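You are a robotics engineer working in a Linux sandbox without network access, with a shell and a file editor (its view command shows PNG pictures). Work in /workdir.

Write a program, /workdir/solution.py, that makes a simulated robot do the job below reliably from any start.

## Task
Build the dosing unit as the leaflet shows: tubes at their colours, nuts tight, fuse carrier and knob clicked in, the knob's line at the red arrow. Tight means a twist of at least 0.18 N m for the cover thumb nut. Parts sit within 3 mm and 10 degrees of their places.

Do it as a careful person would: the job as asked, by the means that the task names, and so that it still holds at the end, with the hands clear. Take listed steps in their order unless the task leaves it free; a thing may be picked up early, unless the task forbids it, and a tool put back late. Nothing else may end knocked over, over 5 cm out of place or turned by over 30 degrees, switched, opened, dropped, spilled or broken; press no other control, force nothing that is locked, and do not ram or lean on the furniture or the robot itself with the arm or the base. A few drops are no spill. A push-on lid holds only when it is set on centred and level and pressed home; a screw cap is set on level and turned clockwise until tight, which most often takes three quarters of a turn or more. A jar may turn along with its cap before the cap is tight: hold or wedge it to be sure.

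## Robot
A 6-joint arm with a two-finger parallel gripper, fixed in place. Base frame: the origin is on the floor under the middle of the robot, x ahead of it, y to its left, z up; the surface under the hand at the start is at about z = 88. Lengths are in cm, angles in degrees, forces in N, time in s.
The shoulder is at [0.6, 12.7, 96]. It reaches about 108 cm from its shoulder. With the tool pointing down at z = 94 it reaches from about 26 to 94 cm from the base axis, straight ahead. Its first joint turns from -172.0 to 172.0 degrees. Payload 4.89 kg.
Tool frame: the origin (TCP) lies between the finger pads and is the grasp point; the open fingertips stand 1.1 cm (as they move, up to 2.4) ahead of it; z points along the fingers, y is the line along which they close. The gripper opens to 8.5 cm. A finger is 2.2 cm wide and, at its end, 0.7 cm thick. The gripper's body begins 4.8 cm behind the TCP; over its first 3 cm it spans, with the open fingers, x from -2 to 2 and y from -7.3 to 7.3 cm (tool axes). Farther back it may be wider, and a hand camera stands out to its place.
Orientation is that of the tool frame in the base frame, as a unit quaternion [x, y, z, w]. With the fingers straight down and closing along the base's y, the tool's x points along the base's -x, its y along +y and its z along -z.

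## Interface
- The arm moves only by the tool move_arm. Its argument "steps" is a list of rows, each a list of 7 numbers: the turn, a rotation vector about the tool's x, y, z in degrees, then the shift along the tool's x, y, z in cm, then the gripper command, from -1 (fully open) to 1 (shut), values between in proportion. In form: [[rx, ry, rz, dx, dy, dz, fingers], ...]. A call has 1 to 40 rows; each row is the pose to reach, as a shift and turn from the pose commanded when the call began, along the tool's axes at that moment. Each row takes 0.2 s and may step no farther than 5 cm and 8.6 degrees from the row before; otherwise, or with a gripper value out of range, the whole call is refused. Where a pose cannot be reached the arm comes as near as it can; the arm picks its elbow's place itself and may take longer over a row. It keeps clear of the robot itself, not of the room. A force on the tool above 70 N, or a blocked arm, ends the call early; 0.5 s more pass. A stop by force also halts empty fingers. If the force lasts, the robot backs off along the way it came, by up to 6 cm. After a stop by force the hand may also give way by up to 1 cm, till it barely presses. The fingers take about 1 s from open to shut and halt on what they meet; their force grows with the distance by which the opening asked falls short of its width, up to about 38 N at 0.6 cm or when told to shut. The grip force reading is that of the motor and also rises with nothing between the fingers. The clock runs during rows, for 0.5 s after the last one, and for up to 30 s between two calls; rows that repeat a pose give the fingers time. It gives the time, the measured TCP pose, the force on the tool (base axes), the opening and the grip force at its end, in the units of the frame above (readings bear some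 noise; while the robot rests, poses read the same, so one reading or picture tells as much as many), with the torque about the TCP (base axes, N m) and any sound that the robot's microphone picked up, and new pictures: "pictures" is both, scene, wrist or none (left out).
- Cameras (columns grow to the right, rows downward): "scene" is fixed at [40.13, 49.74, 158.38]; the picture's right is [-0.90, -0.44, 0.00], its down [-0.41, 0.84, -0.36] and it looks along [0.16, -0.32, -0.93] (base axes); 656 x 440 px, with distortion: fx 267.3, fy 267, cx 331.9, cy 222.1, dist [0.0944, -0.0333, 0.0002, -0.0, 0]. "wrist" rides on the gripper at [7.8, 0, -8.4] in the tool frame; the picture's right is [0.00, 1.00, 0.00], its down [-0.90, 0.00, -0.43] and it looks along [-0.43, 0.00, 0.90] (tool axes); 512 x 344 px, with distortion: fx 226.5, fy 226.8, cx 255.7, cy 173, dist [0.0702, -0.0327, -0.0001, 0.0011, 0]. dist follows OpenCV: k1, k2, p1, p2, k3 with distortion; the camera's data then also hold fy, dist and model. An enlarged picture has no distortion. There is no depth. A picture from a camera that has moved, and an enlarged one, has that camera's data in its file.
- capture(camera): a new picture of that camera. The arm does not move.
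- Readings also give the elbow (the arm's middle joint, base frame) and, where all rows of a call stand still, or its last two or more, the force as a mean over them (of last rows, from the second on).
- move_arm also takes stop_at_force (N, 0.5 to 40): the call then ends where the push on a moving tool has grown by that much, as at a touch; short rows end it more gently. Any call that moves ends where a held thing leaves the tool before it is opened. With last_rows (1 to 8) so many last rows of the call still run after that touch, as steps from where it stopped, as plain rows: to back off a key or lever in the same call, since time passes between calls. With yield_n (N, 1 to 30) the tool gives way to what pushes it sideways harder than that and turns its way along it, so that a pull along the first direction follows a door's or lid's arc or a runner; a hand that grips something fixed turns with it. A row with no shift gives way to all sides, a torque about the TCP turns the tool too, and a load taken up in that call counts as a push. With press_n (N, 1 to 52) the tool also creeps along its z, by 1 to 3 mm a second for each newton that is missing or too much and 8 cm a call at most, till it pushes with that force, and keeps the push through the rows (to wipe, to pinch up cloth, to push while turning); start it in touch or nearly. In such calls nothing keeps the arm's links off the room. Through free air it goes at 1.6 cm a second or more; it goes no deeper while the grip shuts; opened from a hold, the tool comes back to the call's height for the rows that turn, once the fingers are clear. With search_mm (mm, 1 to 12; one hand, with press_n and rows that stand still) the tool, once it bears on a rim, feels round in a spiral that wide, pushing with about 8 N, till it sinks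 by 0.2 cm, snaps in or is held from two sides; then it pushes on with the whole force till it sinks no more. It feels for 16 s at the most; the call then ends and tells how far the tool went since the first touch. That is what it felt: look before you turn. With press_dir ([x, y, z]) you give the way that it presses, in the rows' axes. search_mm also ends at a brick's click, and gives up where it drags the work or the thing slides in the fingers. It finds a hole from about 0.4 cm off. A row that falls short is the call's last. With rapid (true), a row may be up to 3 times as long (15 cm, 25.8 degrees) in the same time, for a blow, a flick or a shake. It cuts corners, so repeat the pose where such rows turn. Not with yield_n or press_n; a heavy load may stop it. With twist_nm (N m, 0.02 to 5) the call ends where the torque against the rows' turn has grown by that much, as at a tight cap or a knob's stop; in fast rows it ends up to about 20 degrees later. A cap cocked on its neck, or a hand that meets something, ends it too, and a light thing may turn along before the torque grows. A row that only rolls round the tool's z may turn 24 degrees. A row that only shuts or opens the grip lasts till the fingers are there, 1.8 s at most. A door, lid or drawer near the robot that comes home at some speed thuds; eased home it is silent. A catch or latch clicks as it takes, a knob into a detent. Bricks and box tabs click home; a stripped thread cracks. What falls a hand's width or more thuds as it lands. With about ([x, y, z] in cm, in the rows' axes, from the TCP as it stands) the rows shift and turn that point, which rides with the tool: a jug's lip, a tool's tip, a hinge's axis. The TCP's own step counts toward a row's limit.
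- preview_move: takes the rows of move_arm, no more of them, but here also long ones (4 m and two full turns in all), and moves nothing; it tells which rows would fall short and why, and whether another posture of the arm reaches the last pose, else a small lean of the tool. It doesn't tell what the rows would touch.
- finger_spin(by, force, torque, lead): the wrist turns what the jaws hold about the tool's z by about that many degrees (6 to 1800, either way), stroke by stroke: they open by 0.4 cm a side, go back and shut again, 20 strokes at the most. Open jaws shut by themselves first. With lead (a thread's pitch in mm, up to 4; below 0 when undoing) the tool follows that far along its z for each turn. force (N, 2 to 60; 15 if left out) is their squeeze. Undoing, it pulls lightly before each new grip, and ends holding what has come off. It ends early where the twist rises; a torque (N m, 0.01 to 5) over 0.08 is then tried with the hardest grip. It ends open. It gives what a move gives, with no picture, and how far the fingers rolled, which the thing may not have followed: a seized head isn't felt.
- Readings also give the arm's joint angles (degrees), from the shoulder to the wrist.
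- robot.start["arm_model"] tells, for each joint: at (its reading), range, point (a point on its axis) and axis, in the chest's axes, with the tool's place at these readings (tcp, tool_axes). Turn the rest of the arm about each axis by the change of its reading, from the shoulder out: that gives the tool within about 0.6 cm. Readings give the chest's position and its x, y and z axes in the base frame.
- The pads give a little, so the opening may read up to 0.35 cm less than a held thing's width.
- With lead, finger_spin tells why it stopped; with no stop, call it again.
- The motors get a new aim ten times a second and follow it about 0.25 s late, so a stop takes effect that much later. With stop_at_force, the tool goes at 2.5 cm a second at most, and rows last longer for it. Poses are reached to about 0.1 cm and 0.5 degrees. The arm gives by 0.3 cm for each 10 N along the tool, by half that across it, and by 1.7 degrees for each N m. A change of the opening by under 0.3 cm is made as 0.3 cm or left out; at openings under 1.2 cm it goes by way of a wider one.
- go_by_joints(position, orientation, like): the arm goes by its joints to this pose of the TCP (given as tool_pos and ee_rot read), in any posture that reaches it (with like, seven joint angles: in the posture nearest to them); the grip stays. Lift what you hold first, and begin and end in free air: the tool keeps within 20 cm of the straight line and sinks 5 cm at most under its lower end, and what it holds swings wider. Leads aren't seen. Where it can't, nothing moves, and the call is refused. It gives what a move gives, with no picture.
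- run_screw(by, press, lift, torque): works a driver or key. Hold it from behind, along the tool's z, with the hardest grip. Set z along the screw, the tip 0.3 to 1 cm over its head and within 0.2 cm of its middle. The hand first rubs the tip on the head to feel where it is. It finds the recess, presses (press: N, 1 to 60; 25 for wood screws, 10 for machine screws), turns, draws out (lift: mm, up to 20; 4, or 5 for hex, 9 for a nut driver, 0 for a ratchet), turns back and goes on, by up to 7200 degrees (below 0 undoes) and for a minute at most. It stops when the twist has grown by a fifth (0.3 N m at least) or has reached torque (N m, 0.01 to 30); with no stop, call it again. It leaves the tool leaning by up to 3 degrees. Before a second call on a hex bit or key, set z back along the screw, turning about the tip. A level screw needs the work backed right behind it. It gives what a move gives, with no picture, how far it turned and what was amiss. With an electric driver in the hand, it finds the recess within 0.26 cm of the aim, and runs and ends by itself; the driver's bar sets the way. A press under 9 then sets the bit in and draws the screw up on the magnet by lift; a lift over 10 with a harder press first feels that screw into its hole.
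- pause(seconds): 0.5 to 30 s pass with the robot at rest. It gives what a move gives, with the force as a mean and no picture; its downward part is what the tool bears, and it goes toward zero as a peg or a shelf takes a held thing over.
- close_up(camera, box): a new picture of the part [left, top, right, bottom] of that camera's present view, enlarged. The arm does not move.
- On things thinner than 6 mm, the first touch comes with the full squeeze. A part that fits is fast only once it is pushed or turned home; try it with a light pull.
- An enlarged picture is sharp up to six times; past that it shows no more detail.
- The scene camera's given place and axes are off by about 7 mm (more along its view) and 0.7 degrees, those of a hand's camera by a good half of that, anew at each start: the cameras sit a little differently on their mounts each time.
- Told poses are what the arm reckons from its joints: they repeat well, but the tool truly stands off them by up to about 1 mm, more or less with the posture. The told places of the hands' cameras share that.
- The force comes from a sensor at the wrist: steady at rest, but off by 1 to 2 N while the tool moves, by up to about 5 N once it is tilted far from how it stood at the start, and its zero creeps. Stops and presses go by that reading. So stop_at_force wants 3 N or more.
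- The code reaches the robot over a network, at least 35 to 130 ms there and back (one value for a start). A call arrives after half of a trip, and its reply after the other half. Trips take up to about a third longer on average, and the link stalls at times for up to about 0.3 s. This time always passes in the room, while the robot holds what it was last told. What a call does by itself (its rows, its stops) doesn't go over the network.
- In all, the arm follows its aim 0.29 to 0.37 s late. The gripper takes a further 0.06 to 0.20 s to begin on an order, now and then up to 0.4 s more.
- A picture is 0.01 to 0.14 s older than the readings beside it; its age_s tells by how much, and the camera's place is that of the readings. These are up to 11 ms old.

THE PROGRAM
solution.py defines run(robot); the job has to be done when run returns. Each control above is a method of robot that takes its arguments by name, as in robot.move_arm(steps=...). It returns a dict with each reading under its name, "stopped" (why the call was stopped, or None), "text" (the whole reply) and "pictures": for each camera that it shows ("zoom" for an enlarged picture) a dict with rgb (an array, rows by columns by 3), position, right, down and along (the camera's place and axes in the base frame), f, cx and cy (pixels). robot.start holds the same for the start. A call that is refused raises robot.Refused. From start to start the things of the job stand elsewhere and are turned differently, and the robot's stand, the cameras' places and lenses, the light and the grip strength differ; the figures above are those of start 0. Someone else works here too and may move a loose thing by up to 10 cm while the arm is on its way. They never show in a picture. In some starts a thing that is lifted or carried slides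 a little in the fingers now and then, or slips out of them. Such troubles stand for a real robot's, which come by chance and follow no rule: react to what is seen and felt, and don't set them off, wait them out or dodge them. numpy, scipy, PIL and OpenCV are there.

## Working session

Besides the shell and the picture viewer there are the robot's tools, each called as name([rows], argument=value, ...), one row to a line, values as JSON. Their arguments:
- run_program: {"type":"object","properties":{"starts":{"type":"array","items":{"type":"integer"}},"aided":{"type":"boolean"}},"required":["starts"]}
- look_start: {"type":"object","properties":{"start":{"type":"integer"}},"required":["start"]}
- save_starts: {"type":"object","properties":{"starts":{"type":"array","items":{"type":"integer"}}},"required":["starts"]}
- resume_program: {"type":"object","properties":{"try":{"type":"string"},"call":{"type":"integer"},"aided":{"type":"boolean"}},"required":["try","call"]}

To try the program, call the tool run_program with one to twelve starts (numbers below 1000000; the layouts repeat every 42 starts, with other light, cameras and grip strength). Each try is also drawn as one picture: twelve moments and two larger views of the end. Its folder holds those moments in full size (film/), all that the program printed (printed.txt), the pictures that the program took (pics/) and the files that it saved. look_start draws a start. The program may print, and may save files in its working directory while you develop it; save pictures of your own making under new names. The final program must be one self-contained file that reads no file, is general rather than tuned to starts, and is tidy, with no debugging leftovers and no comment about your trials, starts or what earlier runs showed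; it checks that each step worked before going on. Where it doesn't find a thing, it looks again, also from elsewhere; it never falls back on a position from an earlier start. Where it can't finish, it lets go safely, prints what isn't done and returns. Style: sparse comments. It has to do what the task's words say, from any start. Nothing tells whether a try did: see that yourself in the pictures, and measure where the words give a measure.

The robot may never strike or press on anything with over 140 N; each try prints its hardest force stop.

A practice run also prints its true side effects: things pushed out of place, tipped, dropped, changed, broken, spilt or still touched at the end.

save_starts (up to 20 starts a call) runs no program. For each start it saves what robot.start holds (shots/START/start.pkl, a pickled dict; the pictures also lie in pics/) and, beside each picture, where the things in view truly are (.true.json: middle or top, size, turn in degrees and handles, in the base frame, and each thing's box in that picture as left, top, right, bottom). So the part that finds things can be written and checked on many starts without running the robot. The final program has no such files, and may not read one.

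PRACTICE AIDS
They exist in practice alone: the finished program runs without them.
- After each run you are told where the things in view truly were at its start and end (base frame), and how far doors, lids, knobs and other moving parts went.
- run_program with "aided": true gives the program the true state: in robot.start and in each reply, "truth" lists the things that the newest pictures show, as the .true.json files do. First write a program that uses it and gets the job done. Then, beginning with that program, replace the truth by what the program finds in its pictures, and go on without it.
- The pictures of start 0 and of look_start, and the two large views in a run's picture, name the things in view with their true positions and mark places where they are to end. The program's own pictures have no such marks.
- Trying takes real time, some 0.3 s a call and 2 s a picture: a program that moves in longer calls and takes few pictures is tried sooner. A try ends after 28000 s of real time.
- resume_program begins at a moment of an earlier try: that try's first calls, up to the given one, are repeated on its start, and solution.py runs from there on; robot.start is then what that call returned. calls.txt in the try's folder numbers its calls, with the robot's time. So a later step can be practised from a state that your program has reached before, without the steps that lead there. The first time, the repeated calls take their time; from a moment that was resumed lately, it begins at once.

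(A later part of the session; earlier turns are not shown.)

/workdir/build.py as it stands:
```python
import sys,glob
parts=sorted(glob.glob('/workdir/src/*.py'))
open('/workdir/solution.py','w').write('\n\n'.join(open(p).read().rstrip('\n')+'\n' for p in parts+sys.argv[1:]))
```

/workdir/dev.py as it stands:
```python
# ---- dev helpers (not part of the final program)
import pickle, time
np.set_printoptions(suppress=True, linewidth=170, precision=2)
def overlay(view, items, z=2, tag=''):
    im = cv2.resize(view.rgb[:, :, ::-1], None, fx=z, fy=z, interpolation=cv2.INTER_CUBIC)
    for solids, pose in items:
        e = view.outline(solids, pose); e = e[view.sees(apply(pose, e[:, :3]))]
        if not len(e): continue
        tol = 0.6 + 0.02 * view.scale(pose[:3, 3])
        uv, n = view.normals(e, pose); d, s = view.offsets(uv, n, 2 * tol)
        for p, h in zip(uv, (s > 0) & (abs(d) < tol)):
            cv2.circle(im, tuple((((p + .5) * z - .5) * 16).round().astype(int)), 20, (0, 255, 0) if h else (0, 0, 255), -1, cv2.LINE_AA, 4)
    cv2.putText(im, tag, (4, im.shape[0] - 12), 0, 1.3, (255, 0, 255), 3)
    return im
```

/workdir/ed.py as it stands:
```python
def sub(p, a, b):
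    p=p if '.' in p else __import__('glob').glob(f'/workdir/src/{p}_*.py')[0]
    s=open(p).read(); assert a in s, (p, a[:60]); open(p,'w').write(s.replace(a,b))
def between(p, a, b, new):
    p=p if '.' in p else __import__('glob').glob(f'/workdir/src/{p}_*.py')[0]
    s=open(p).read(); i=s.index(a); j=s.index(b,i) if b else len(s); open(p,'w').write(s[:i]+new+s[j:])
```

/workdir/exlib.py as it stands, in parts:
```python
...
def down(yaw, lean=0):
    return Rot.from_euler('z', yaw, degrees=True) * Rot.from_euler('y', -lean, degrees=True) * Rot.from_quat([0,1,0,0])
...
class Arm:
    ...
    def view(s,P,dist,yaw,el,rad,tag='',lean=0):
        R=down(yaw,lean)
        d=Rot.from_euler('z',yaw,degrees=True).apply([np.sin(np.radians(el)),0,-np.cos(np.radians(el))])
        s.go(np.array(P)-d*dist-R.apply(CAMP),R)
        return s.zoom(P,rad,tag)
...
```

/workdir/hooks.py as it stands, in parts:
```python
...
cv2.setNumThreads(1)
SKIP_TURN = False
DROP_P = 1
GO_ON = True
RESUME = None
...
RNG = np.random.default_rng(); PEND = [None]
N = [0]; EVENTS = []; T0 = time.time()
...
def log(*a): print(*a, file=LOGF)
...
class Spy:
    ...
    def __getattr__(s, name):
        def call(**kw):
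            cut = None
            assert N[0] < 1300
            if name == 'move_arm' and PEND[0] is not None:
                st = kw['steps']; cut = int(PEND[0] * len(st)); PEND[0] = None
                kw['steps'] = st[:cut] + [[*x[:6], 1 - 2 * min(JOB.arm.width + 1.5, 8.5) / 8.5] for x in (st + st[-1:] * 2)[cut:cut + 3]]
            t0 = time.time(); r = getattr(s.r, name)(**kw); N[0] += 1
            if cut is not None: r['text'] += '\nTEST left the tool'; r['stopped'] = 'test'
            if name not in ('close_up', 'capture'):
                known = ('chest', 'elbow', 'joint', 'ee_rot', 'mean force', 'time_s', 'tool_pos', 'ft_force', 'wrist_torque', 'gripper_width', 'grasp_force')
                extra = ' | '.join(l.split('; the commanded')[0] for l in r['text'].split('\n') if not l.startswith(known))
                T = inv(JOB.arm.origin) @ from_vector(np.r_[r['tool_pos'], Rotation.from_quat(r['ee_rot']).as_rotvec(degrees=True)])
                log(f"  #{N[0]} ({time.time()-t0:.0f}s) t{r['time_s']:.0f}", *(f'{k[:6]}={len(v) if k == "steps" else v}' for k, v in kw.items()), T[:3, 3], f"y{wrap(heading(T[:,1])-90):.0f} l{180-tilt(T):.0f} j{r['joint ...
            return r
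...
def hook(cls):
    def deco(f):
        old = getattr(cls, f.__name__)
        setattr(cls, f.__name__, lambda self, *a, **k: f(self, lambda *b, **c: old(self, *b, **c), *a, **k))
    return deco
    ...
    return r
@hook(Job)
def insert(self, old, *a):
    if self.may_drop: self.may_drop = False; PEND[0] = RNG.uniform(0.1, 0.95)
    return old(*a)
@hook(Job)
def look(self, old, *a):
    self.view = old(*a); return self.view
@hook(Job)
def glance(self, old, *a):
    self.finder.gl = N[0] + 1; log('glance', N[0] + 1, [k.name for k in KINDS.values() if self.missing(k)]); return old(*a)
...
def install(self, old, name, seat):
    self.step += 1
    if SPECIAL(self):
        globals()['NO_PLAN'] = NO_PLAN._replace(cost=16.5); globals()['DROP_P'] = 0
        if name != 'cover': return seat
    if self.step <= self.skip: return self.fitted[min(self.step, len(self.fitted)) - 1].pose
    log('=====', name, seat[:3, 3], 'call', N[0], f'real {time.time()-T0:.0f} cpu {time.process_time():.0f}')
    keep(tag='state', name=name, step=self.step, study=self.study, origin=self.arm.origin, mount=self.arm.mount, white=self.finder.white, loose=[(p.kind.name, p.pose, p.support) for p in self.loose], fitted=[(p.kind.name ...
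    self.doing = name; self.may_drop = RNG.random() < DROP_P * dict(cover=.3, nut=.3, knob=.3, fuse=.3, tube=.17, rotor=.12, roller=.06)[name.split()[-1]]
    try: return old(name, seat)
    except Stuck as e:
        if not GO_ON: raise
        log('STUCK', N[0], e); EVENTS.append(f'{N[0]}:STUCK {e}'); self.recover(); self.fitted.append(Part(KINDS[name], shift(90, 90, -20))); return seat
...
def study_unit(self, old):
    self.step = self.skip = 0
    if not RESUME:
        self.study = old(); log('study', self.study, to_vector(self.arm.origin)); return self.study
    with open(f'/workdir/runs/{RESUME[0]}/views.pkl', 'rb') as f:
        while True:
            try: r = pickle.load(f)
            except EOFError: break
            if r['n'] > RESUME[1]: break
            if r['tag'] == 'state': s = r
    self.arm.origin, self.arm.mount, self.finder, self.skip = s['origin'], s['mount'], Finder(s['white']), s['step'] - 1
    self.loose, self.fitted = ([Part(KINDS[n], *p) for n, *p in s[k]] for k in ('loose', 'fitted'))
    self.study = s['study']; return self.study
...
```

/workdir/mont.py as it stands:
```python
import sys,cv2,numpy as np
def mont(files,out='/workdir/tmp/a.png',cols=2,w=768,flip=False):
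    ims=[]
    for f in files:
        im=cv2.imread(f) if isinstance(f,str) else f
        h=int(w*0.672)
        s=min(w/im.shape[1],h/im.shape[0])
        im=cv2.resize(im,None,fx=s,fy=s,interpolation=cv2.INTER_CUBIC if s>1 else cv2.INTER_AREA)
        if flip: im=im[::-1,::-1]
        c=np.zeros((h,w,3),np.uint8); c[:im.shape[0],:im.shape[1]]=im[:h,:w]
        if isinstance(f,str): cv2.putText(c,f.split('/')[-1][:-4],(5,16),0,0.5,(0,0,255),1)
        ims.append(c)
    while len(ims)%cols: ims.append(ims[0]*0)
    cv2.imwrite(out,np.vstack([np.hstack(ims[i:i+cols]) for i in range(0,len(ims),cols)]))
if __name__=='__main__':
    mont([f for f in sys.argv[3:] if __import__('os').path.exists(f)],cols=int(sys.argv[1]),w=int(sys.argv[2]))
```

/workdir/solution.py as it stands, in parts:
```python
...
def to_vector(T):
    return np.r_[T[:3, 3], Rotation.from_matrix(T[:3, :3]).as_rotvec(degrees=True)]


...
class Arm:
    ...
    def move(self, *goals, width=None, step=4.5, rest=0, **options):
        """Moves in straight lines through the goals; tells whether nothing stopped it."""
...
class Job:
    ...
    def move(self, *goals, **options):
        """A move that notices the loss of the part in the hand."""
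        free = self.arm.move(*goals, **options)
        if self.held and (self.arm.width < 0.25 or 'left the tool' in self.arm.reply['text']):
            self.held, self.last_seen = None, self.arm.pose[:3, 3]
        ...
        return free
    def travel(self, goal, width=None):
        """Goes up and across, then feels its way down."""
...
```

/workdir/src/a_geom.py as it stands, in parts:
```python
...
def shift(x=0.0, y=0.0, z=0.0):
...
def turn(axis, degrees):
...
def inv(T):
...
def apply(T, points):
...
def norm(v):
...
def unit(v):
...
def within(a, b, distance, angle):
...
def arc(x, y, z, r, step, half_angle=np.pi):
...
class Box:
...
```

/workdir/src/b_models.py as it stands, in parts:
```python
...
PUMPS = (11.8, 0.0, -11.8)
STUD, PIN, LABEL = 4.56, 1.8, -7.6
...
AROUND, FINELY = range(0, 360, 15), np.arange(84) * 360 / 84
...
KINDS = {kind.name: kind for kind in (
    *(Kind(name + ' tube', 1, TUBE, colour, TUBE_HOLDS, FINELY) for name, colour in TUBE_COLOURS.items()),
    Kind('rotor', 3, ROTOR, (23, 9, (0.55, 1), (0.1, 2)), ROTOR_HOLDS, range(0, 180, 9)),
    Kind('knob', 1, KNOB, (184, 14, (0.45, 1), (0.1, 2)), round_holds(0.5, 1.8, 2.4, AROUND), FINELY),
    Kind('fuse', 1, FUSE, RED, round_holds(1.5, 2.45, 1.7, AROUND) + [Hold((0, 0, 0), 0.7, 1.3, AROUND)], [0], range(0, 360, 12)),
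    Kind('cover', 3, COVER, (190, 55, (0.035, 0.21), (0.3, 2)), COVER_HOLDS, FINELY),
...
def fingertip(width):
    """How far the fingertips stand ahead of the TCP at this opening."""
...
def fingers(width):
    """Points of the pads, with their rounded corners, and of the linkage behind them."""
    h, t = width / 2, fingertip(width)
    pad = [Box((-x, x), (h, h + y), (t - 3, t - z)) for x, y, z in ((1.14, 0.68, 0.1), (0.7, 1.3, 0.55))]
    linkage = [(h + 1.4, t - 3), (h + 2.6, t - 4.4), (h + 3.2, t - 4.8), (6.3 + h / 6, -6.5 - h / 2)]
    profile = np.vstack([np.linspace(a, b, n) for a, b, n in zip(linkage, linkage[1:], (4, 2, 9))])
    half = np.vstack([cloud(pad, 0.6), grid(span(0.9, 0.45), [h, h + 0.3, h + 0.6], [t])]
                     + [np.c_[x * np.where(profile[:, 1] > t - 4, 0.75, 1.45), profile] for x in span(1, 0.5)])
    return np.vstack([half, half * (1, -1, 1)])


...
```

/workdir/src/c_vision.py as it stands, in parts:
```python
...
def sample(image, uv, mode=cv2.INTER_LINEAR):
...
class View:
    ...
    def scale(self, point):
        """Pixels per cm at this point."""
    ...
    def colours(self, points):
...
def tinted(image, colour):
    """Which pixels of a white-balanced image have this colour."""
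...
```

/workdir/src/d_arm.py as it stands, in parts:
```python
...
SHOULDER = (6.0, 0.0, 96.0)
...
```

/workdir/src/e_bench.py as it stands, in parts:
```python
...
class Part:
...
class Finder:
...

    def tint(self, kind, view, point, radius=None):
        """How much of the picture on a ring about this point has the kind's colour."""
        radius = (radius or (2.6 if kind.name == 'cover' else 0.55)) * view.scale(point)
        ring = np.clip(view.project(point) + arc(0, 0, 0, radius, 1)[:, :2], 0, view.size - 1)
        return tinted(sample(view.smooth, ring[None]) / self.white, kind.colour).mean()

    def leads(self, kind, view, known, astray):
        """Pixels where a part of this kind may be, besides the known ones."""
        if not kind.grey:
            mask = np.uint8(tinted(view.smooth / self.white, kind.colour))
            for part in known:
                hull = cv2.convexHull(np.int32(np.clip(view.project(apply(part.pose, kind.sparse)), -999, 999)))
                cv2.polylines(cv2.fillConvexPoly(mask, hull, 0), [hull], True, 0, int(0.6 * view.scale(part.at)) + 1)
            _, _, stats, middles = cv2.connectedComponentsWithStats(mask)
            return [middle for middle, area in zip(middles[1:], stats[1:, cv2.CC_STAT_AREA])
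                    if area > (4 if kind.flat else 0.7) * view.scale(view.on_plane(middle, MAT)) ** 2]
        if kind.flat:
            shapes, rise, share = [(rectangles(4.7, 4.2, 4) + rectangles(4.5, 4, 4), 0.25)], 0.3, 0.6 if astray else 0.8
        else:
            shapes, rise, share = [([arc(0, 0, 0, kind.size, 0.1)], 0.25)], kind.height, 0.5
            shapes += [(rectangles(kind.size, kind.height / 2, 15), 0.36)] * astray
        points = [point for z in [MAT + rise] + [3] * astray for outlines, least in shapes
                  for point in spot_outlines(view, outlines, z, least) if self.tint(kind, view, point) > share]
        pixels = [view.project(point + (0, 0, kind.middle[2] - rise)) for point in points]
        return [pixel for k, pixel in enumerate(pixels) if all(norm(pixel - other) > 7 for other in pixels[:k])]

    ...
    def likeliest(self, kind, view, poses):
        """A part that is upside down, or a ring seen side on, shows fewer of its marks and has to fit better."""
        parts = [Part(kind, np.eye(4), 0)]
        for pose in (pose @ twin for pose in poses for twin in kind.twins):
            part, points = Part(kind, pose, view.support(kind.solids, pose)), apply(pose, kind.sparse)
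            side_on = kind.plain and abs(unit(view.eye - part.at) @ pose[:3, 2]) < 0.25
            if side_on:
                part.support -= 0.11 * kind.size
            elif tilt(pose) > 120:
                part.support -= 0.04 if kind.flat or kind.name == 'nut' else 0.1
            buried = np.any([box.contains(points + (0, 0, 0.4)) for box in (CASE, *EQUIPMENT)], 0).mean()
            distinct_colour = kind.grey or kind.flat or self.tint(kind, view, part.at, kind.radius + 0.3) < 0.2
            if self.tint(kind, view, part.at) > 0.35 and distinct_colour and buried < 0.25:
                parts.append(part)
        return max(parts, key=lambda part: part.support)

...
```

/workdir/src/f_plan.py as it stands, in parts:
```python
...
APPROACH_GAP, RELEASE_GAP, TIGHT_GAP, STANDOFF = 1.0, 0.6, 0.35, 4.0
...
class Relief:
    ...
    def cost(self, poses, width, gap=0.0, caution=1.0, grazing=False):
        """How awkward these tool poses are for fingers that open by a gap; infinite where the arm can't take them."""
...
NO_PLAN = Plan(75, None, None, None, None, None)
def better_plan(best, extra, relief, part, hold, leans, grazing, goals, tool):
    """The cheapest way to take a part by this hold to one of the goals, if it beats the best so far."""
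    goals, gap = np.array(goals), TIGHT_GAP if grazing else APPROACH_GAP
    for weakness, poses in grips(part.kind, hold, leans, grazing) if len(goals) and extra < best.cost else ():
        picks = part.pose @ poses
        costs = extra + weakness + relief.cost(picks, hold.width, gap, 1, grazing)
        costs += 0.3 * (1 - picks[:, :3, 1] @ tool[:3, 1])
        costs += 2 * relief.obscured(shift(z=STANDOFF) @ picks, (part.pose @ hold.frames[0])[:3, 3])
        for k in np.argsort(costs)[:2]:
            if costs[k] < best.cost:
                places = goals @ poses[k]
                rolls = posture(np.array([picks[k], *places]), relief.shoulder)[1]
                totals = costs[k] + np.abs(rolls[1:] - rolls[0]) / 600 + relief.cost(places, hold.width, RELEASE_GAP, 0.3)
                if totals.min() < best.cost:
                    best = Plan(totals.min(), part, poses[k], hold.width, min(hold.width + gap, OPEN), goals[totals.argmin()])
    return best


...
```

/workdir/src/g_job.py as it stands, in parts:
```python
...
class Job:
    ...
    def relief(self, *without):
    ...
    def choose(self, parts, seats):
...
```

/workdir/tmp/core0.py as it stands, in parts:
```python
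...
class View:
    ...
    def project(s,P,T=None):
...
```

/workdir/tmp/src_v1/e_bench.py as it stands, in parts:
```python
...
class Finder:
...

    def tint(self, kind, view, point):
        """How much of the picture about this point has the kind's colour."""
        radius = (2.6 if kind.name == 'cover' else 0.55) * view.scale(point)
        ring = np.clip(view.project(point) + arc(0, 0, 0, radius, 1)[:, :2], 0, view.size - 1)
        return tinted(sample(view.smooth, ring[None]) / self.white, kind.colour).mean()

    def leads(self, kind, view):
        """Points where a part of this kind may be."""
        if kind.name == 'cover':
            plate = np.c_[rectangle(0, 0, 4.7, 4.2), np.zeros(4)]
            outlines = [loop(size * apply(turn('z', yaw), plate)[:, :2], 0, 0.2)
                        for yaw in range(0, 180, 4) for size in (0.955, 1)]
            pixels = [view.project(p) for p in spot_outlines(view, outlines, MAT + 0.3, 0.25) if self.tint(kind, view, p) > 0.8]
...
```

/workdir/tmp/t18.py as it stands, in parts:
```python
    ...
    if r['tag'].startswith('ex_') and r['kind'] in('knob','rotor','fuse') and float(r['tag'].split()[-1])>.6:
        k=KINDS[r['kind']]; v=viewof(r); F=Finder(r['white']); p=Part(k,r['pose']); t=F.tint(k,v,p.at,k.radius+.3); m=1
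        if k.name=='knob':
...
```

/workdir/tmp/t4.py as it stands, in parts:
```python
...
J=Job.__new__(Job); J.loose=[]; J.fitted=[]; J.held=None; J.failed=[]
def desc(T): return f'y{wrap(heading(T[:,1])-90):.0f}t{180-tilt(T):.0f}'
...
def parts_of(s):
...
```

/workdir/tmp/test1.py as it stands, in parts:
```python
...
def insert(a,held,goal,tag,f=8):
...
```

View /workdir/tmp/a.png

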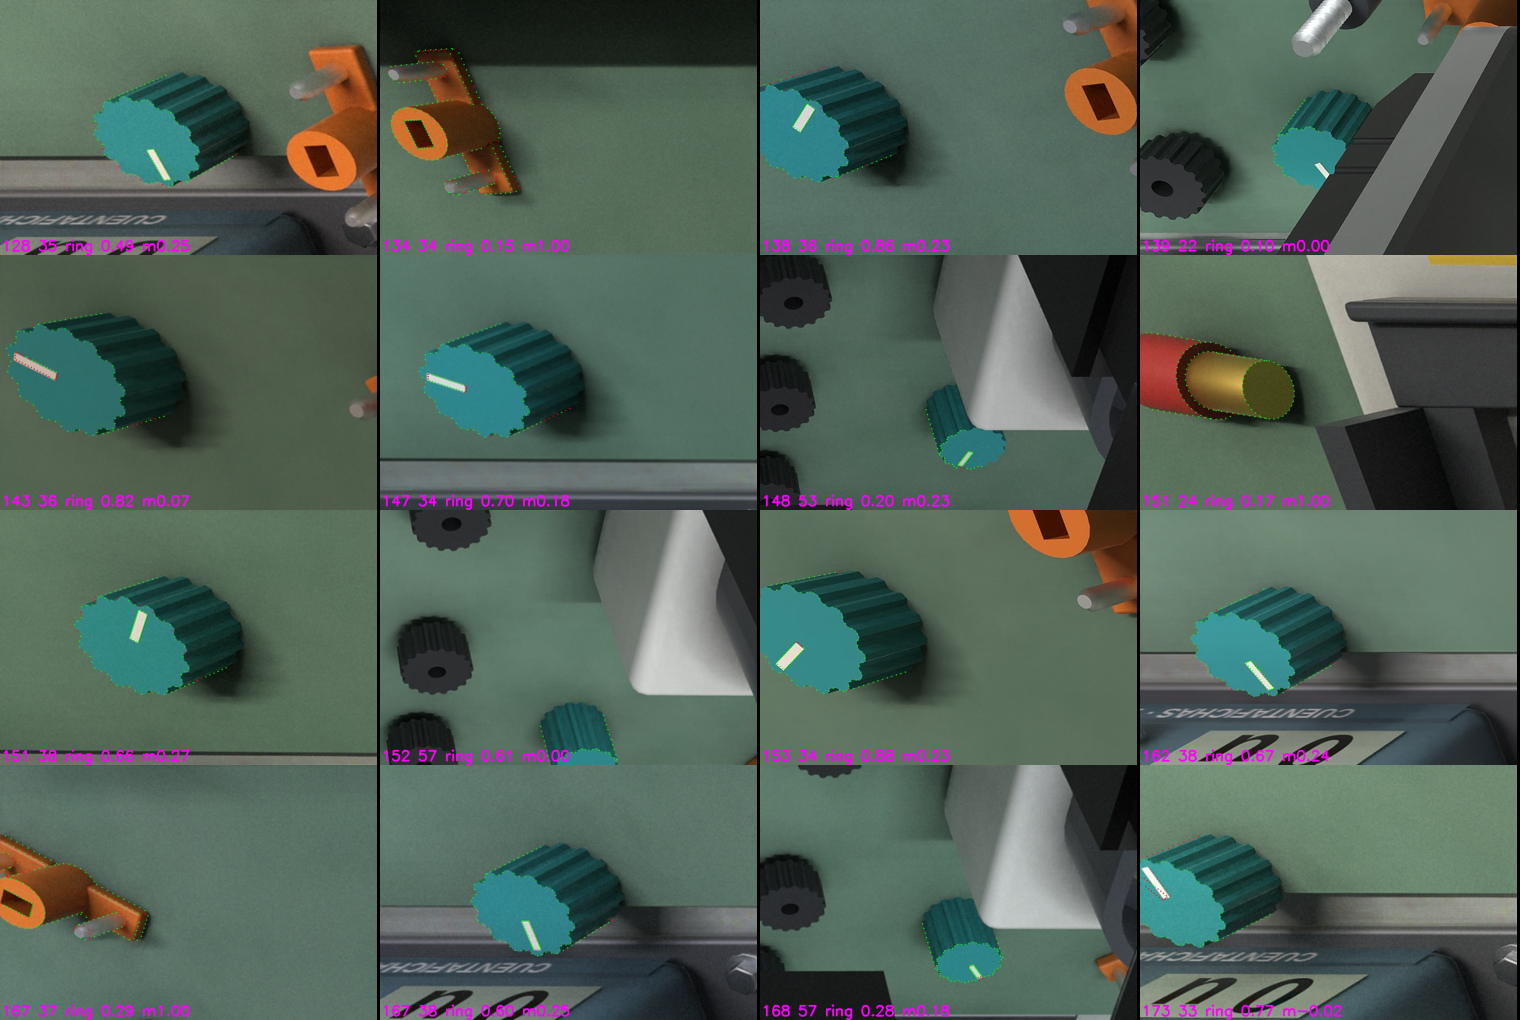

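```bash
cd /workdir && cat > tmp/e1.py <<'E'
import sys; sys.path.insert(0,'.')
from ed import *
between('e','    def tint(','    def leads','''    def tint(self, kind, view, point):
        """How much of the picture about this point has the kind's colour."""
        radius = (2.6 if kind.name == 'cover' else 0.55) * view.scale(point)
        ring = np.clip(view.project(point) + arc(0, 0, 0, radius, 1)[:, :2], 0, view.size - 1)
        return tinted(sample(view.smooth, ring[None]) / self.white, kind.colour).mean()

    def spill(self, kind, view, point):
        """The same just beyond the outline of a part that is there."""
        ring = point + (kind.radius + 0.25) * unit(np.cross(point - view.eye, arc(0, 0, 0, 1, 0.15)[:, :3]))
        return tinted(view.colours(ring) / self.white, kind.colour).mean()

''')
sub('e','''            distinct_colour = kind.grey or kind.flat or self.tint(kind, view, part.at, kind.radius + 0.3) < 0.2
            if self.tint(kind, view, part.at) > 0.35 and distinct_colour and buried < 0.25:
''','''            stands_out = kind.grey or kind.flat or self.spill(kind, view, part.at) < 0.25
            if self.tint(kind, view, part.at) > 0.35 and stands_out and buried < 0.25:
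''')
sub('tmp/t17.py','F.tint(k,v,p.at,k.radius+.3)','F.spill(k,v,p.at)')
sub('tmp/t18.py','F.tint(k,v,p.at,k.radius+.3)','F.spill(k,v,p.at)')
E
python3 tmp/e1.py; export OMP_NUM_THREADS=1 OPENBLAS_NUM_THREADS=1; timeout 500 python3 tmp/t17.py $(ls runs/*/views.pkl | cut -d/ -f2 | tail -17); timeout 300 python3 tmp/t8.py 022_start128 022_start143 022_start167 022_start151
```

```text
rotor 112 [0.   0.   0.   0.   0.   0.14]
knob 30 [0. 0. 0. 0. 0. 0.]
fuse 52 [0. 0. 0. 0. 0. 0.]
knob margins [-0.02  0.    0.    0.    0.07  0.12  0.16  0.18  0.18  0.18  0.21  0.21  0.21  0.21  0.21  0.21  0.21  0.22  0.22  0.22  0.22  0.22  0.23  0.23  0.23  0.24  0.25  0.25
  0.26  0.27]
held [0.17 0.19 0.2  0.23 0.23 0.24 0.26 0.26 0.26 0.27 0.29 0.3  0.3  0.32]
125 0 65.83957433700562
```

```bash
cd /workdir && cat > tmp/e1.py <<'E'
import sys; sys.path.insert(0,'.')
from ed import *
sub('e',"stands_out = kind.grey or kind.flat or self.spill(kind, view, part.at) < 0.25","stands_out = kind.count > 1 or kind.flat or self.spill(kind, view, part.at) < 0.15")
E
python3 tmp/e1.py; python3 build.py; python3 -c "import solution; print('ok')"; grep -c "" solution.py; grep -n "pickle\|hook\|DROP" solution.py
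```

```text
ok
1574
```

run_program(starts=[210,218])

```text
start 210: the program ran to its end; ended at 1003 s after 557 calls; force stops 0; side effects: none; picture: runs/024_start210/film.png
truly, at the start (base frame, cm): pump rotor middle [80.2, 23.5, 90.2], turned 90.0 degrees; pump roller middle [53.3, 34.6, 88.8], turned -96.0 degrees; pump roller middle [77.3, 28.8, 90.0], turned 124.0 degrees; detergent tube cartridge middle [83.0, 46.1, 90.0], turned -180.0 degrees; pump cover middle [60.4, -18.9, 90.0], turned -117.0 degrees; pump rotor middle [79.4, 16.5, 90.2], turned 157.0 degrees; pump roller middle [64.7, 34.5, 90.0], turned 168.0 degrees; pump roller middle [82.2, 31.4, 90.0], turned -52.0 degrees; softener tube cartridge middle [61.0, 46.1, 90.0], turned -180.0 degrees; pump cover middle [72.0, -20.8, 90.0], turned 0.0 degrees; pump rotor middle [82.7, 4.4, 90.2], turned 36.0 degrees; pump roller middle [69.8, 34.4, 90.0], turned -6.0 degrees; pump roller middle [84.5, 34.8, 90.0], turned -90.0 degrees; bleach tube cartridge middle [72.0, 46.1, 90.0], turned -180.0 degrees; pump cover middle [82.3, -20.8, 90.0], turned 0.0 degrees; cover thumb nut middle [70.0, -10.1, 89.9], turned 24.0 degrees
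truly, at the end (base frame, cm): pump rotor middle [68.4, 0.2, 95.1], turned 89.0 degrees; pump roller middle [66.7, 0.3, 95.3], turned -80.0 degrees; pump roller middle [66.7, 23.8, 95.3], turned 122.0 degrees; detergent tube cartridge middle [66.9, 23.8, 95.6], turned -90.0 degrees; pump cover middle [69.2, 23.8, 97.4], turned -90.0 degrees; pump rotor middle [68.5, 12.1, 95.1], turned 89.0 degrees; pump roller middle [70.2, 0.2, 95.3], turned 163.0 degrees; pump roller middle [66.6, 12.1, 95.3], turned -68.0 degrees; softener tube cartridge middle [66.9, 12.1, 95.6], turned -90.0 degrees; pump cover middle [69.2, 0.2, 97.4], turned -90.0 degrees; pump rotor middle [68.4, 23.8, 95.1], turned 90.0 degrees; pump roller middle [70.2, 23.8, 95.3], turned -9.0 degrees; pump roller middle [70.2, 12.1, 95.3], turned -109.0 degrees; bleach tube cartridge middle [66.9, 0.3, 95.6], turned -90.0 degrees; pump cover middle [69.2, 12.0, 97.4], turned -90.0 degrees; cover thumb nut middle [73.0, 0.2, 97.6], turned 22.0 degrees
roller: it did not go on
The dosing unit is built.

start 218: the program ran to its end; ended at 1079 s after 575 calls; force stops 0; side effects: none; picture: runs/024_start218/film.png
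truly, at the start (base frame, cm): pump rotor middle [51.9, 74.4, 90.2], turned -58.0 degrees; pump roller middle [39.8, 42.9, 88.8], turned -102.0 degrees; pump roller middle [61.4, 61.0, 90.0], turned 18.0 degrees; detergent tube cartridge middle [40.2, 84.2, 90.0], turned -135.0 degrees; pump cover middle [63.1, 17.0, 89.5], turned -155.0 degrees; pump rotor middle [59.6, 66.4, 90.2], turned 138.0 degrees; pump roller middle [49.2, 69.3, 90.0], turned -8.0 degrees; pump roller middle [53.0, 63.5, 90.0], turned -30.0 degrees; softener tube cartridge middle [21.5, 58.5, 88.8], turned 37.0 degrees; pump cover middle [83.9, 24.1, 90.0], turned -50.0 degrees; pump rotor middle [69.6, 48.2, 90.2], turned -42.0 degrees; pump roller middle [45.3, 78.1, 90.0], turned 9.0 degrees; pump roller middle [44.9, 70.5, 90.0], turned -55.0 degrees; bleach tube cartridge middle [32.5, 76.4, 90.0], turned -135.0 degrees; pump cover middle [91.8, 39.8, 89.9], turned 59.0 degrees; cover thumb nut middle [73.0, 36.6, 89.9], turned -45.0 degrees
truly, at the end (base frame, cm): pump rotor middle [62.4, 41.5, 95.1], turned -45.0 degrees; pump roller middle [47.0, 59.4, 95.3], turned -101.0 degrees; pump roller middle [52.8, 48.6, 95.3], turned 19.0 degrees; detergent tube cartridge middle [44.7, 57.1, 95.6], turned -45.0 degrees; pump cover middle [54.6, 50.3, 97.4], turned -45.0 degrees; pump rotor middle [45.8, 58.2, 95.1], turned 135.0 degrees; pump roller middle [55.4, 51.1, 95.3], turned -12.0 degrees; pump roller middle [61.2, 40.2, 95.3], turned -48.0 degrees; softener tube cartridge middle [52.9, 48.8, 95.6], turned -45.0 degrees; pump cover middle [46.3, 58.7, 97.4], turned -45.0 degrees; pump rotor middle [54.1, 49.8, 95.1], turned -45.0 degrees; pump roller middle [63.7, 42.8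, 95.3], turned 9.0 degrees; pump roller middle [44.5, 56.9, 95.3], turned -56.0 degrees; bleach tube cartridge middle [61.4, 40.4, 95.6], turned -45.0 degrees; pump cover middle [63.0, 42.0, 97.4], turned -45.0 degrees; cover thumb nut middle [65.7, 44.7, 97.6], turned -57.0 degrees
rotor: it is no longer there
The dosing unit is built.
```

View /workdir/runs/024_start210/film.png

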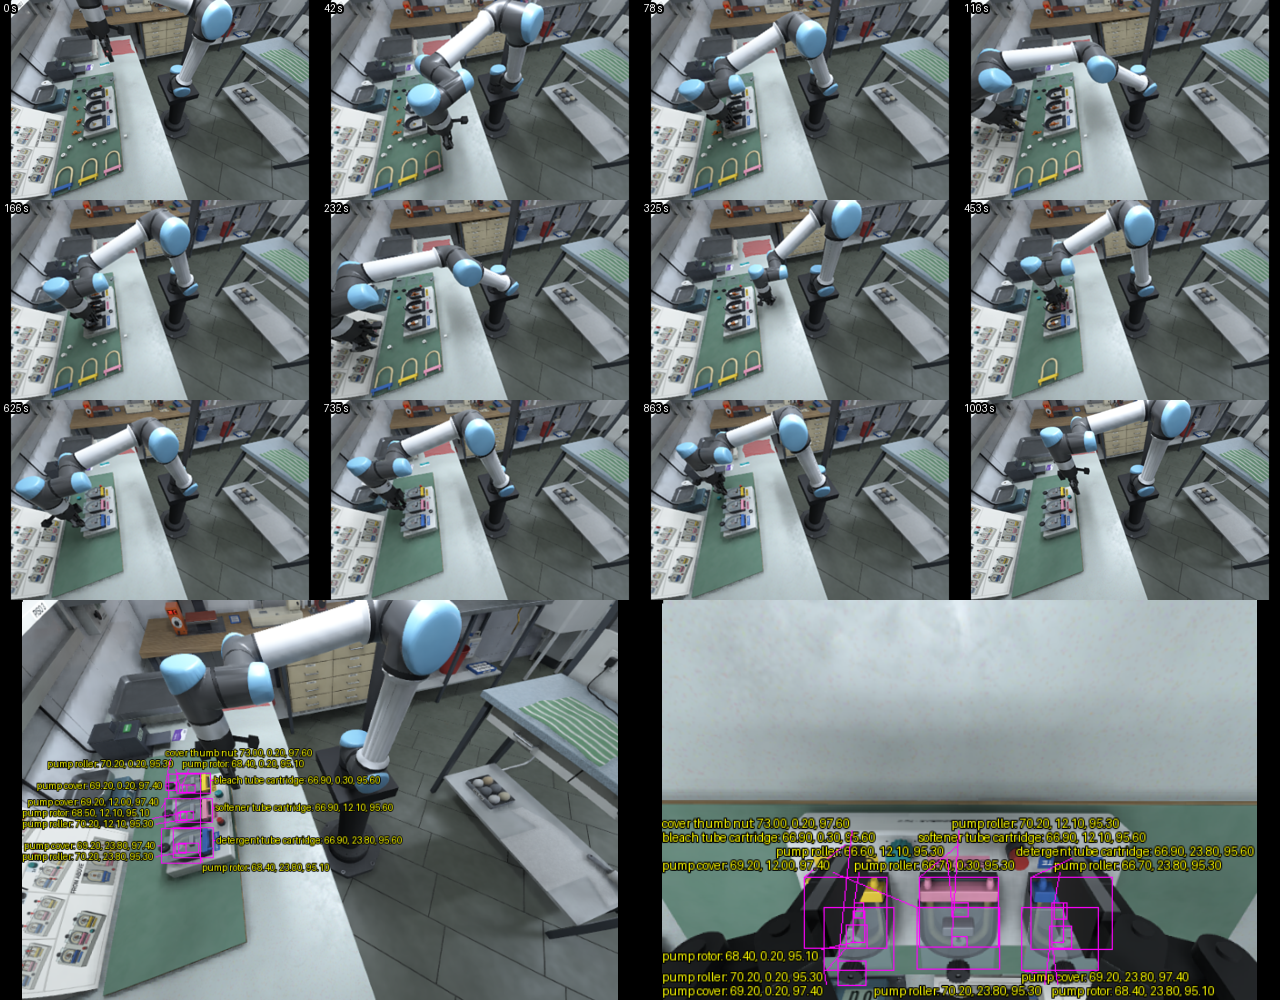

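```bash
cd /workdir; ls runs/024_start210 runs/024_start210/film; cat runs/024_start210/printed.txt; sed -n 1,5p runs/024_start210/calls.txt | cut -c1-300; ls runs/024_start210/pics | wc -l
```

```text
runs/024_start210:
calls.txt
film
film.png
pics
printed.txt
solution.py

runs/024_start210/film:
00_0s.png
01_42s.png
02_78s.png
03_116s.png
04_166s.png
05_232s.png
06_325s.png
07_453s.png
08_625s.png
09_735s.png
10_863s.png
11_1003s.png
roller: it did not go on
The dosing unit is built.
1 0.0 s capture
2 0.1 s close_up
3 0.2 s close_up
4 3.0 s move_arm
5 3.1 s close_up
244
```

```bash
cd /workdir && awk '$2>270 && $2<345' runs/024_start210/calls.txt | awk '{printf "%s:%s:%s ", $1,$2,substr($4,1,1)}'; echo; ls runs/024_start210/pics | sed -n '100,150p' | tr '\n' ' '; grep -c close_up runs/024_start210/calls.txt; awk '$4!="move_arm" && $4!="pause"{n++; if($2>270&&$2<345) printf "%d@%s ", n, $2}' runs/024_start210/calls.txt
```

```text
180:271.2:m 181:274.5:m 182:276.3:m 183:276.4:c 184:277.7:m 185:280.8:m 186:282.3:m 187:283.7:m 188:285.6:m 189:285.6:c 190:291.8:m 191:294.3:m 192:294.4:c 193:297.5:m 194:299.8:m 195:301.5:m 196:302.8:m 197:308.7:m 198:308.8:c 199:309.8:m 200:311.9:m 201:313.4:m 202:314.7:m 203:318.6:m 204:318.6:c 205:321.0:m 206:323.3:m 207:325.0:m 208:326.3:m 209:329.3:m 210:331.0:m 211:331.1:c 212:332.5:m 213:334.7:m 214:335.8:m 215:336.9:m 216:336.9:c 217:338.3:m 218:340.6:m 219:341.7:m 220:342.8:m 221:342.9:c 222:344.3:m 
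067_zoom.png 069_zoom.json 069_zoom.png 073_zoom.json 073_zoom.png 082_zoom.json 082_zoom.png 089_zoom.json 089_zoom.png 093_zoom.json 093_zoom.png 103_zoom.json 103_zoom.png 110_zoom.json 110_zoom.png 114_zoom.json 114_zoom.png 123_zoom.json 123_zoom.png 130_zoom.json 130_zoom.png 134_zoom.json 134_zoom.png 142_zoom.json 142_zoom.png 149_zoom.json 149_zoom.png 153_zoom.json 153_zoom.png 161_zoom.json 161_zoom.png 168_zoom.json 168_zoom.png 172_zoom.json 172_zoom.png 180_zoom.json 180_zoom.png 186_zoom.json 186_zoom.png 190_zoom.json 190_zoom.png 198_zoom.json 198_zoom.png 204_zoom.json 204_zoom.png 208_zoom.json 208_zoom.png 216_zoom.json 216_zoom.png 222_zoom.json 222_zoom.png 119
72@276.4 73@285.6 74@294.4 75@308.8 76@318.6 77@331.1 78@336.9 79@342.9 
```

```bash
cd /workdir && awk '$2>340 && $2<440' runs/024_start210/calls.txt | awk '{printf "%s:%s:%s ", $1,$2,substr($4,1,1)}'; echo; ls runs/024_start210/pics/*.png | sed -n '75,95p' | xargs -n1 basename | tr '\n' ' '; python3 mont.py 4 380 $(ls runs/024_start210/pics/*.png | sed -n '78,89p')
```

```text
218:340.6:m 219:341.7:m 220:342.8:m 221:342.9:c 222:344.3:m 223:346.6:m 224:347.6:m 225:348.8:m 226:348.8:c 227:350.2:m 228:352.6:m 229:353.7:m 230:360.1:m 231:364.6:m 232:364.6:c 233:365.6:m 234:368.0:m 235:369.7:m 236:371.0:m 237:374.3:m 238:374.4:c 239:379.5:m 240:379.5:c 241:381.8:m 242:384.1:m 243:386.0:m 244:387.3:m 245:390.4:m 246:392.1:m 247:392.2:c 248:393.6:m 249:396.5:m 250:398.0:m 251:399.3:m 252:401.0:m 253:401.1:c 254:405.9:m 255:408.8:m 256:408.8:c 257:411.0:m 258:413.2:m 259:414.9:m 260:416.2:m 261:420.6:m 262:422.1:m 263:422.1:c 264:423.5:m 265:426.7:m 266:428.2:m 267:429.5:m 268:431.2:m 269:431.3:c 270:436.0:m 271:436.0:c 272:438.2:m 
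222_zoom.png 226_zoom.png 233_zoom.png 239_zoom.png 247_zoom.png 252_zoom.png 258_zoom.png 263_zoom.png 270_zoom.png 276_zoom.png 278_zoom.png 286_zoom.png 292_zoom.png 296_zoom.png 303_zoom.png 310_zoom.png 312_zoom.png 319_zoom.png 326_zoom.png 329_zoom.png 337_zoom.png 
```

View /workdir/tmp/a.png

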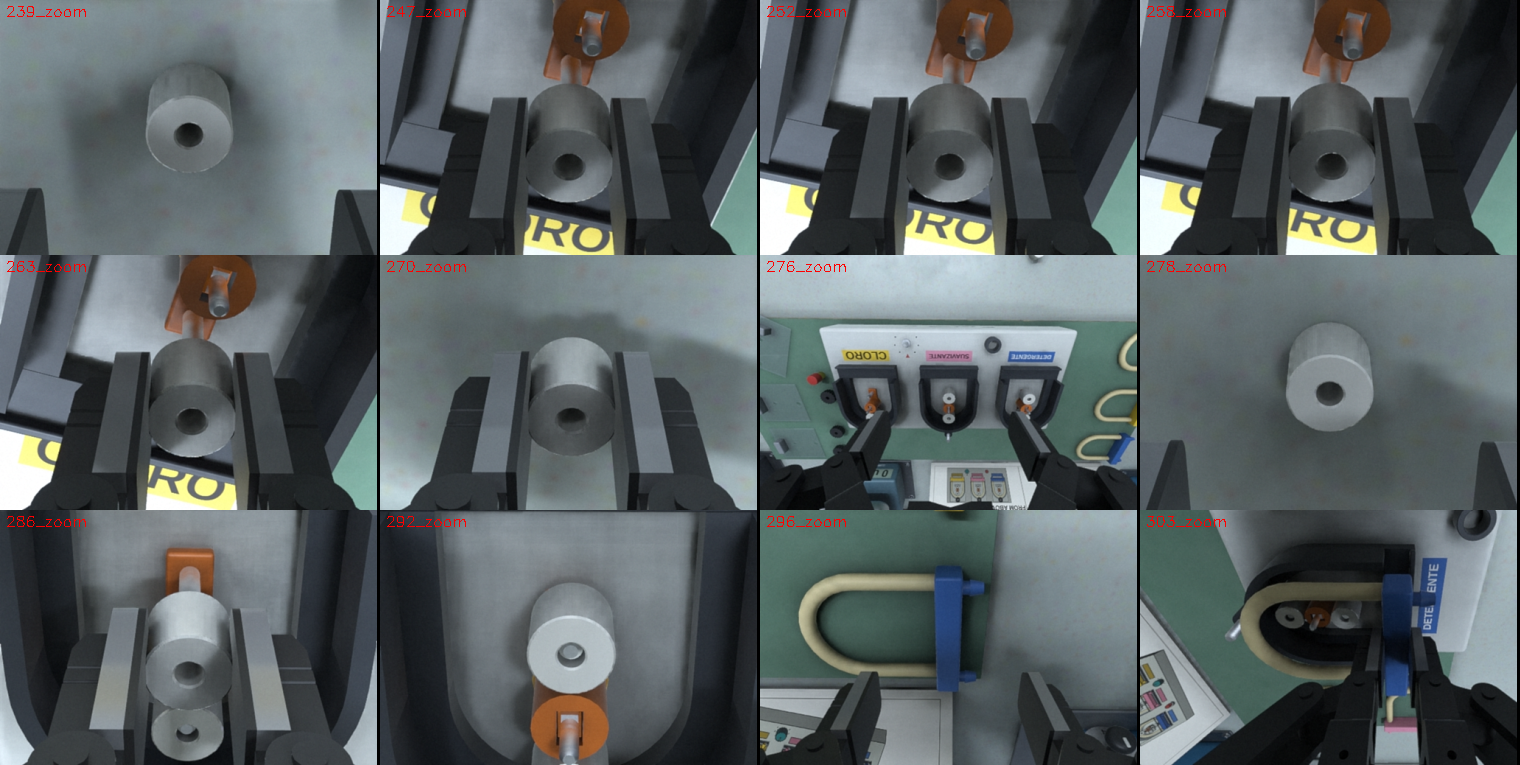

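```bash
cd /workdir && cat > tmp/t19.py <<'E'
exec(open('/workdir/tmp/t4.py').read().split("if __name__")[0])
C=collections.Counter(); rng=np.random.default_rng(0)
for s in range(42):
    U,J.loose=parts_of(s); J.arm=types.SimpleNamespace(shoulder=apply(inv(U),SHOULDER),pose=down((0,0,12),0),origin=U)
    J.loose=[p for p in J.loose if p.kind.name!='rotor']
    for part in J.loose:
        if part.kind.name!='roller': continue
        R=shift(0,rng.choice(PUMPS),.06)@turn('z',rng.uniform(-2,2)); J.fitted=[Part(KINDS['rotor'],R)]
        for x in (PIN,-PIN):
            seat=shift(*apply(R,(x,0,.35))); p=J.choose([part],[seat@turn('z',a) for a in AROUND])
            key='NONE' if p is NO_PLAN else 'detour' if not within(p.goal,seat,1,360) else desc(p.goal@p.grip)+f' a{norm(apply(p.grip,(0,0,fingertip(p.width)))[:2]):.1f}'
            C[x,key]+=1
for k in sorted(C): print(k,C[k])
E
export OMP_NUM_THREADS=1 OPENBLAS_NUM_THREADS=1; timeout 280 python3 tmp/t19.py; cat > tmp/e1.py <<'E'
import sys; sys.path.insert(0,'.')
from ed import *
sub('b',"pad = [Box((-x, x), (h, h + y), (t - 3, t - z)) for x, y, z in ((1.14, 0.68, 0.1), (0.7, 1.3, 0.55))]","pad = [Box((-x, x), (h - 0.05, h + y), (t - 3, t - z)) for x, y, z in ((1.19, 0.68, 0.1), (0.7, 1.3, 0.55))]")
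E
python3 tmp/e1.py; echo after; timeout 280 python3 tmp/t19.py
```

```text
(-1.8, 'y-0t0 a0.0') 38
(-1.8, 'y-0t10 a0.1') 1
(-1.8, 'y-0t10 a0.3') 2
(-1.8, 'y-15t0 a0.0') 13
(-1.8, 'y-180t0 a0.0') 2
(-1.8, 'y-180t10 a0.1') 2
(-1.8, 'y0t0 a0.0') 171
(-1.8, 'y0t10 a0.1') 4
(-1.8, 'y0t10 a0.3') 5
(-1.8, 'y15t0 a0.0') 6
(-1.8, 'y180t0 a0.0') 2
(-1.8, 'y180t10 a0.1') 1
(1.8, 'y-0t0 a0.0') 45
(1.8, 'y-0t10 a0.1') 1
(1.8, 'y-180t0 a0.0') 2
(1.8, 'y-180t10 a0.1') 5
(1.8, 'y0t0 a0.0') 185
(1.8, 'y0t10 a0.1') 6
(1.8, 'y180t0 a0.0') 2
(1.8, 'y180t10 a0.1') 1
after
(-1.8, 'y-0t0 a0.0') 42
(-1.8, 'y-0t10 a0.1') 1
(-1.8, 'y-0t10 a0.3') 2
(-1.8, 'y-15t0 a0.0') 5
(-1.8, 'y-180t0 a0.0') 2
(-1.8, 'y-180t10 a0.1') 2
(-1.8, 'y0t0 a0.0') 178
(-1.8, 'y0t10 a0.1') 3
(-1.8, 'y0t10 a0.3') 7
(-1.8, 'y15t0 a0.0') 2
(-1.8, 'y180t0 a0.0') 2
(-1.8, 'y180t10 a0.1') 1
(1.8, 'y-0t0 a0.0') 44
(1.8, 'y-0t10 a0.3') 1
(1.8, 'y-180t0 a0.0') 2
(1.8, 'y-180t10 a0.1') 5
(1.8, 'y0t0 a0.0') 185
(1.8, 'y0t10 a0.1') 7
(1.8, 'y180t0 a0.0') 2
(1.8, 'y180t10 a0.1') 1
```

```bash
cd /workdir && cat > tmp/e1.py <<'E'
import sys; sys.path.insert(0,'.')
from ed import *
sub('b',"pad = [Box((-x, x), (h - 0.05, h + y), (t - 3, t - z)) for x, y, z in ((1.19, 0.68, 0.1), (0.7, 1.3, 0.55))]","pad = [Box((-x, x), (h, h + y), (t - 3, t - z)) for x, y, z in ((1.14, 0.68, 0.1), (0.7, 1.3, 0.55))]")
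sub('f','''                totals = costs[k] + np.abs(rolls[1:] - rolls[0]) / 600 + relief.cost(places, hold.width, RELEASE_GAP, 0.3)
''','''                askew = np.abs(places[:, 0, 1] * places[:, 1, 1])
                totals = costs[k] + relief.cost(places, hold.width, RELEASE_GAP, 0.3)
                totals += np.abs(rolls[1:] - rolls[0]) / 600 + 3 * askew * (part.kind.name == 'roller')
''')
E
python3 tmp/e1.py; export OMP_NUM_THREADS=1 OPENBLAS_NUM_THREADS=1; (timeout 280 python3 tmp/t2.py 50 | grep roller > tmp/o2.txt & timeout 280 python3 tmp/t19.py; wait); cat tmp/o2.txt
```

```text
(-1.8, 'y-0t0 a0.0') 43
(-1.8, 'y-0t10 a0.1') 1
(-1.8, 'y-0t10 a0.3') 2
(-1.8, 'y-180t0 a0.0') 2
(-1.8, 'y-180t10 a0.1') 2
(-1.8, 'y0t0 a0.0') 185
(-1.8, 'y0t10 a0.1') 4
(-1.8, 'y0t10 a0.3') 5
(-1.8, 'y180t0 a0.0') 2
(-1.8, 'y180t10 a0.1') 1
(1.8, 'y-0t0 a0.0') 45
(1.8, 'y-0t10 a0.1') 1
(1.8, 'y-180t0 a0.0') 2
(1.8, 'y-180t10 a0.1') 5
(1.8, 'y0t0 a0.0') 185
(1.8, 'y0t10 a0.1') 6
(1.8, 'y180t0 a0.0') 2
(1.8, 'y180t10 a0.1') 1
roller up w1.78 c1 y-10t0>y0t0 T0 0s
roller side w1.67 c20 y50t8>y-90t8 T90 3s | w1.78 c23 y0t31>y-90t60 T0 2s | w1.78 c1 y-15t0>y0t0 T0 0s
roller flip w1.790095671329176 c33 y0t0>y0t0 T180 7s | w1.78 c54 y-10t0>y-90t0 T180 8s | w1.78 c54 y0t0>y0t0 T180 6s | w1.78 c54 y0t0>y0t0 T180 5s | w1.78 c54 y0t0>y0t0 T180 6s
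```

```bash
cd /workdir && cat > tmp/e1.py <<'E'
import sys; sys.path.insert(0,'.')
from ed import *
sub('hooks.py','DROP_P = 1\n','DROP_P = 0.8\nGUTTER_P = 0.3\nORIGIN_P = 0.03\n')
sub('hooks.py','''    if self.may_drop: self.may_drop = False; PEND[0] = RNG.uniform(0.1, 0.95)
''','''    if self.may_drop:
        self.may_drop = False
        if not self.held.kind.flat and RNG.random() < GUTTER_P:
            self.travel(down((21.5, RNG.uniform(0, 25), 2), 0, 20)); EVENTS.append(f'{N[0]}:GUTTER'); PEND[0] = 0.3
            self.move(shift(z=.2) @ self.arm.pose, rest=3)
        PEND[0] = RNG.uniform(0.1, 0.95)
''')
sub('hooks.py','''    try: return old(name, seat)
''','''    if RNG.random() < ORIGIN_P:
        self.arm.origin = self.arm.origin @ shift(*RNG.uniform(-.8, .8, 2)) @ turn('z', RNG.uniform(-1.5, 1.5)); EVENTS.append(f'{N[0]}:ORIGIN')
    try: return old(name, seat)
''')
sub('hooks.py','''@hook(Job)
def study_unit''','''@hook(Job)
def follow_unit(self, old):
    o = self.arm.origin; old(); e = to_vector(inv(self.origin0) @ self.arm.origin)
    log('follow', N[0], to_vector(inv(o) @ self.arm.origin), 'left', e)
    if o is not self.arm.origin: EVENTS.append(f'{N[0]}:FOLLOWED left {norm(e[:3]):.2f}/{e[5]:.2f}')
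@hook(Job)
def study_unit''')
sub('hooks.py',"self.study = old(); log(","self.study = old(); self.origin0 = self.arm.origin; log(")
sub('hooks.py',"assert N[0] < 1300","assert N[0] < 1150")
sub('hooks.py',"SKIP_TURN = False","SKIP_TURN = True")
E
python3 tmp/e1.py; python3 build.py dev.py hooks.py; python3 -m py_compile solution.py
```

```text
(no output)
```

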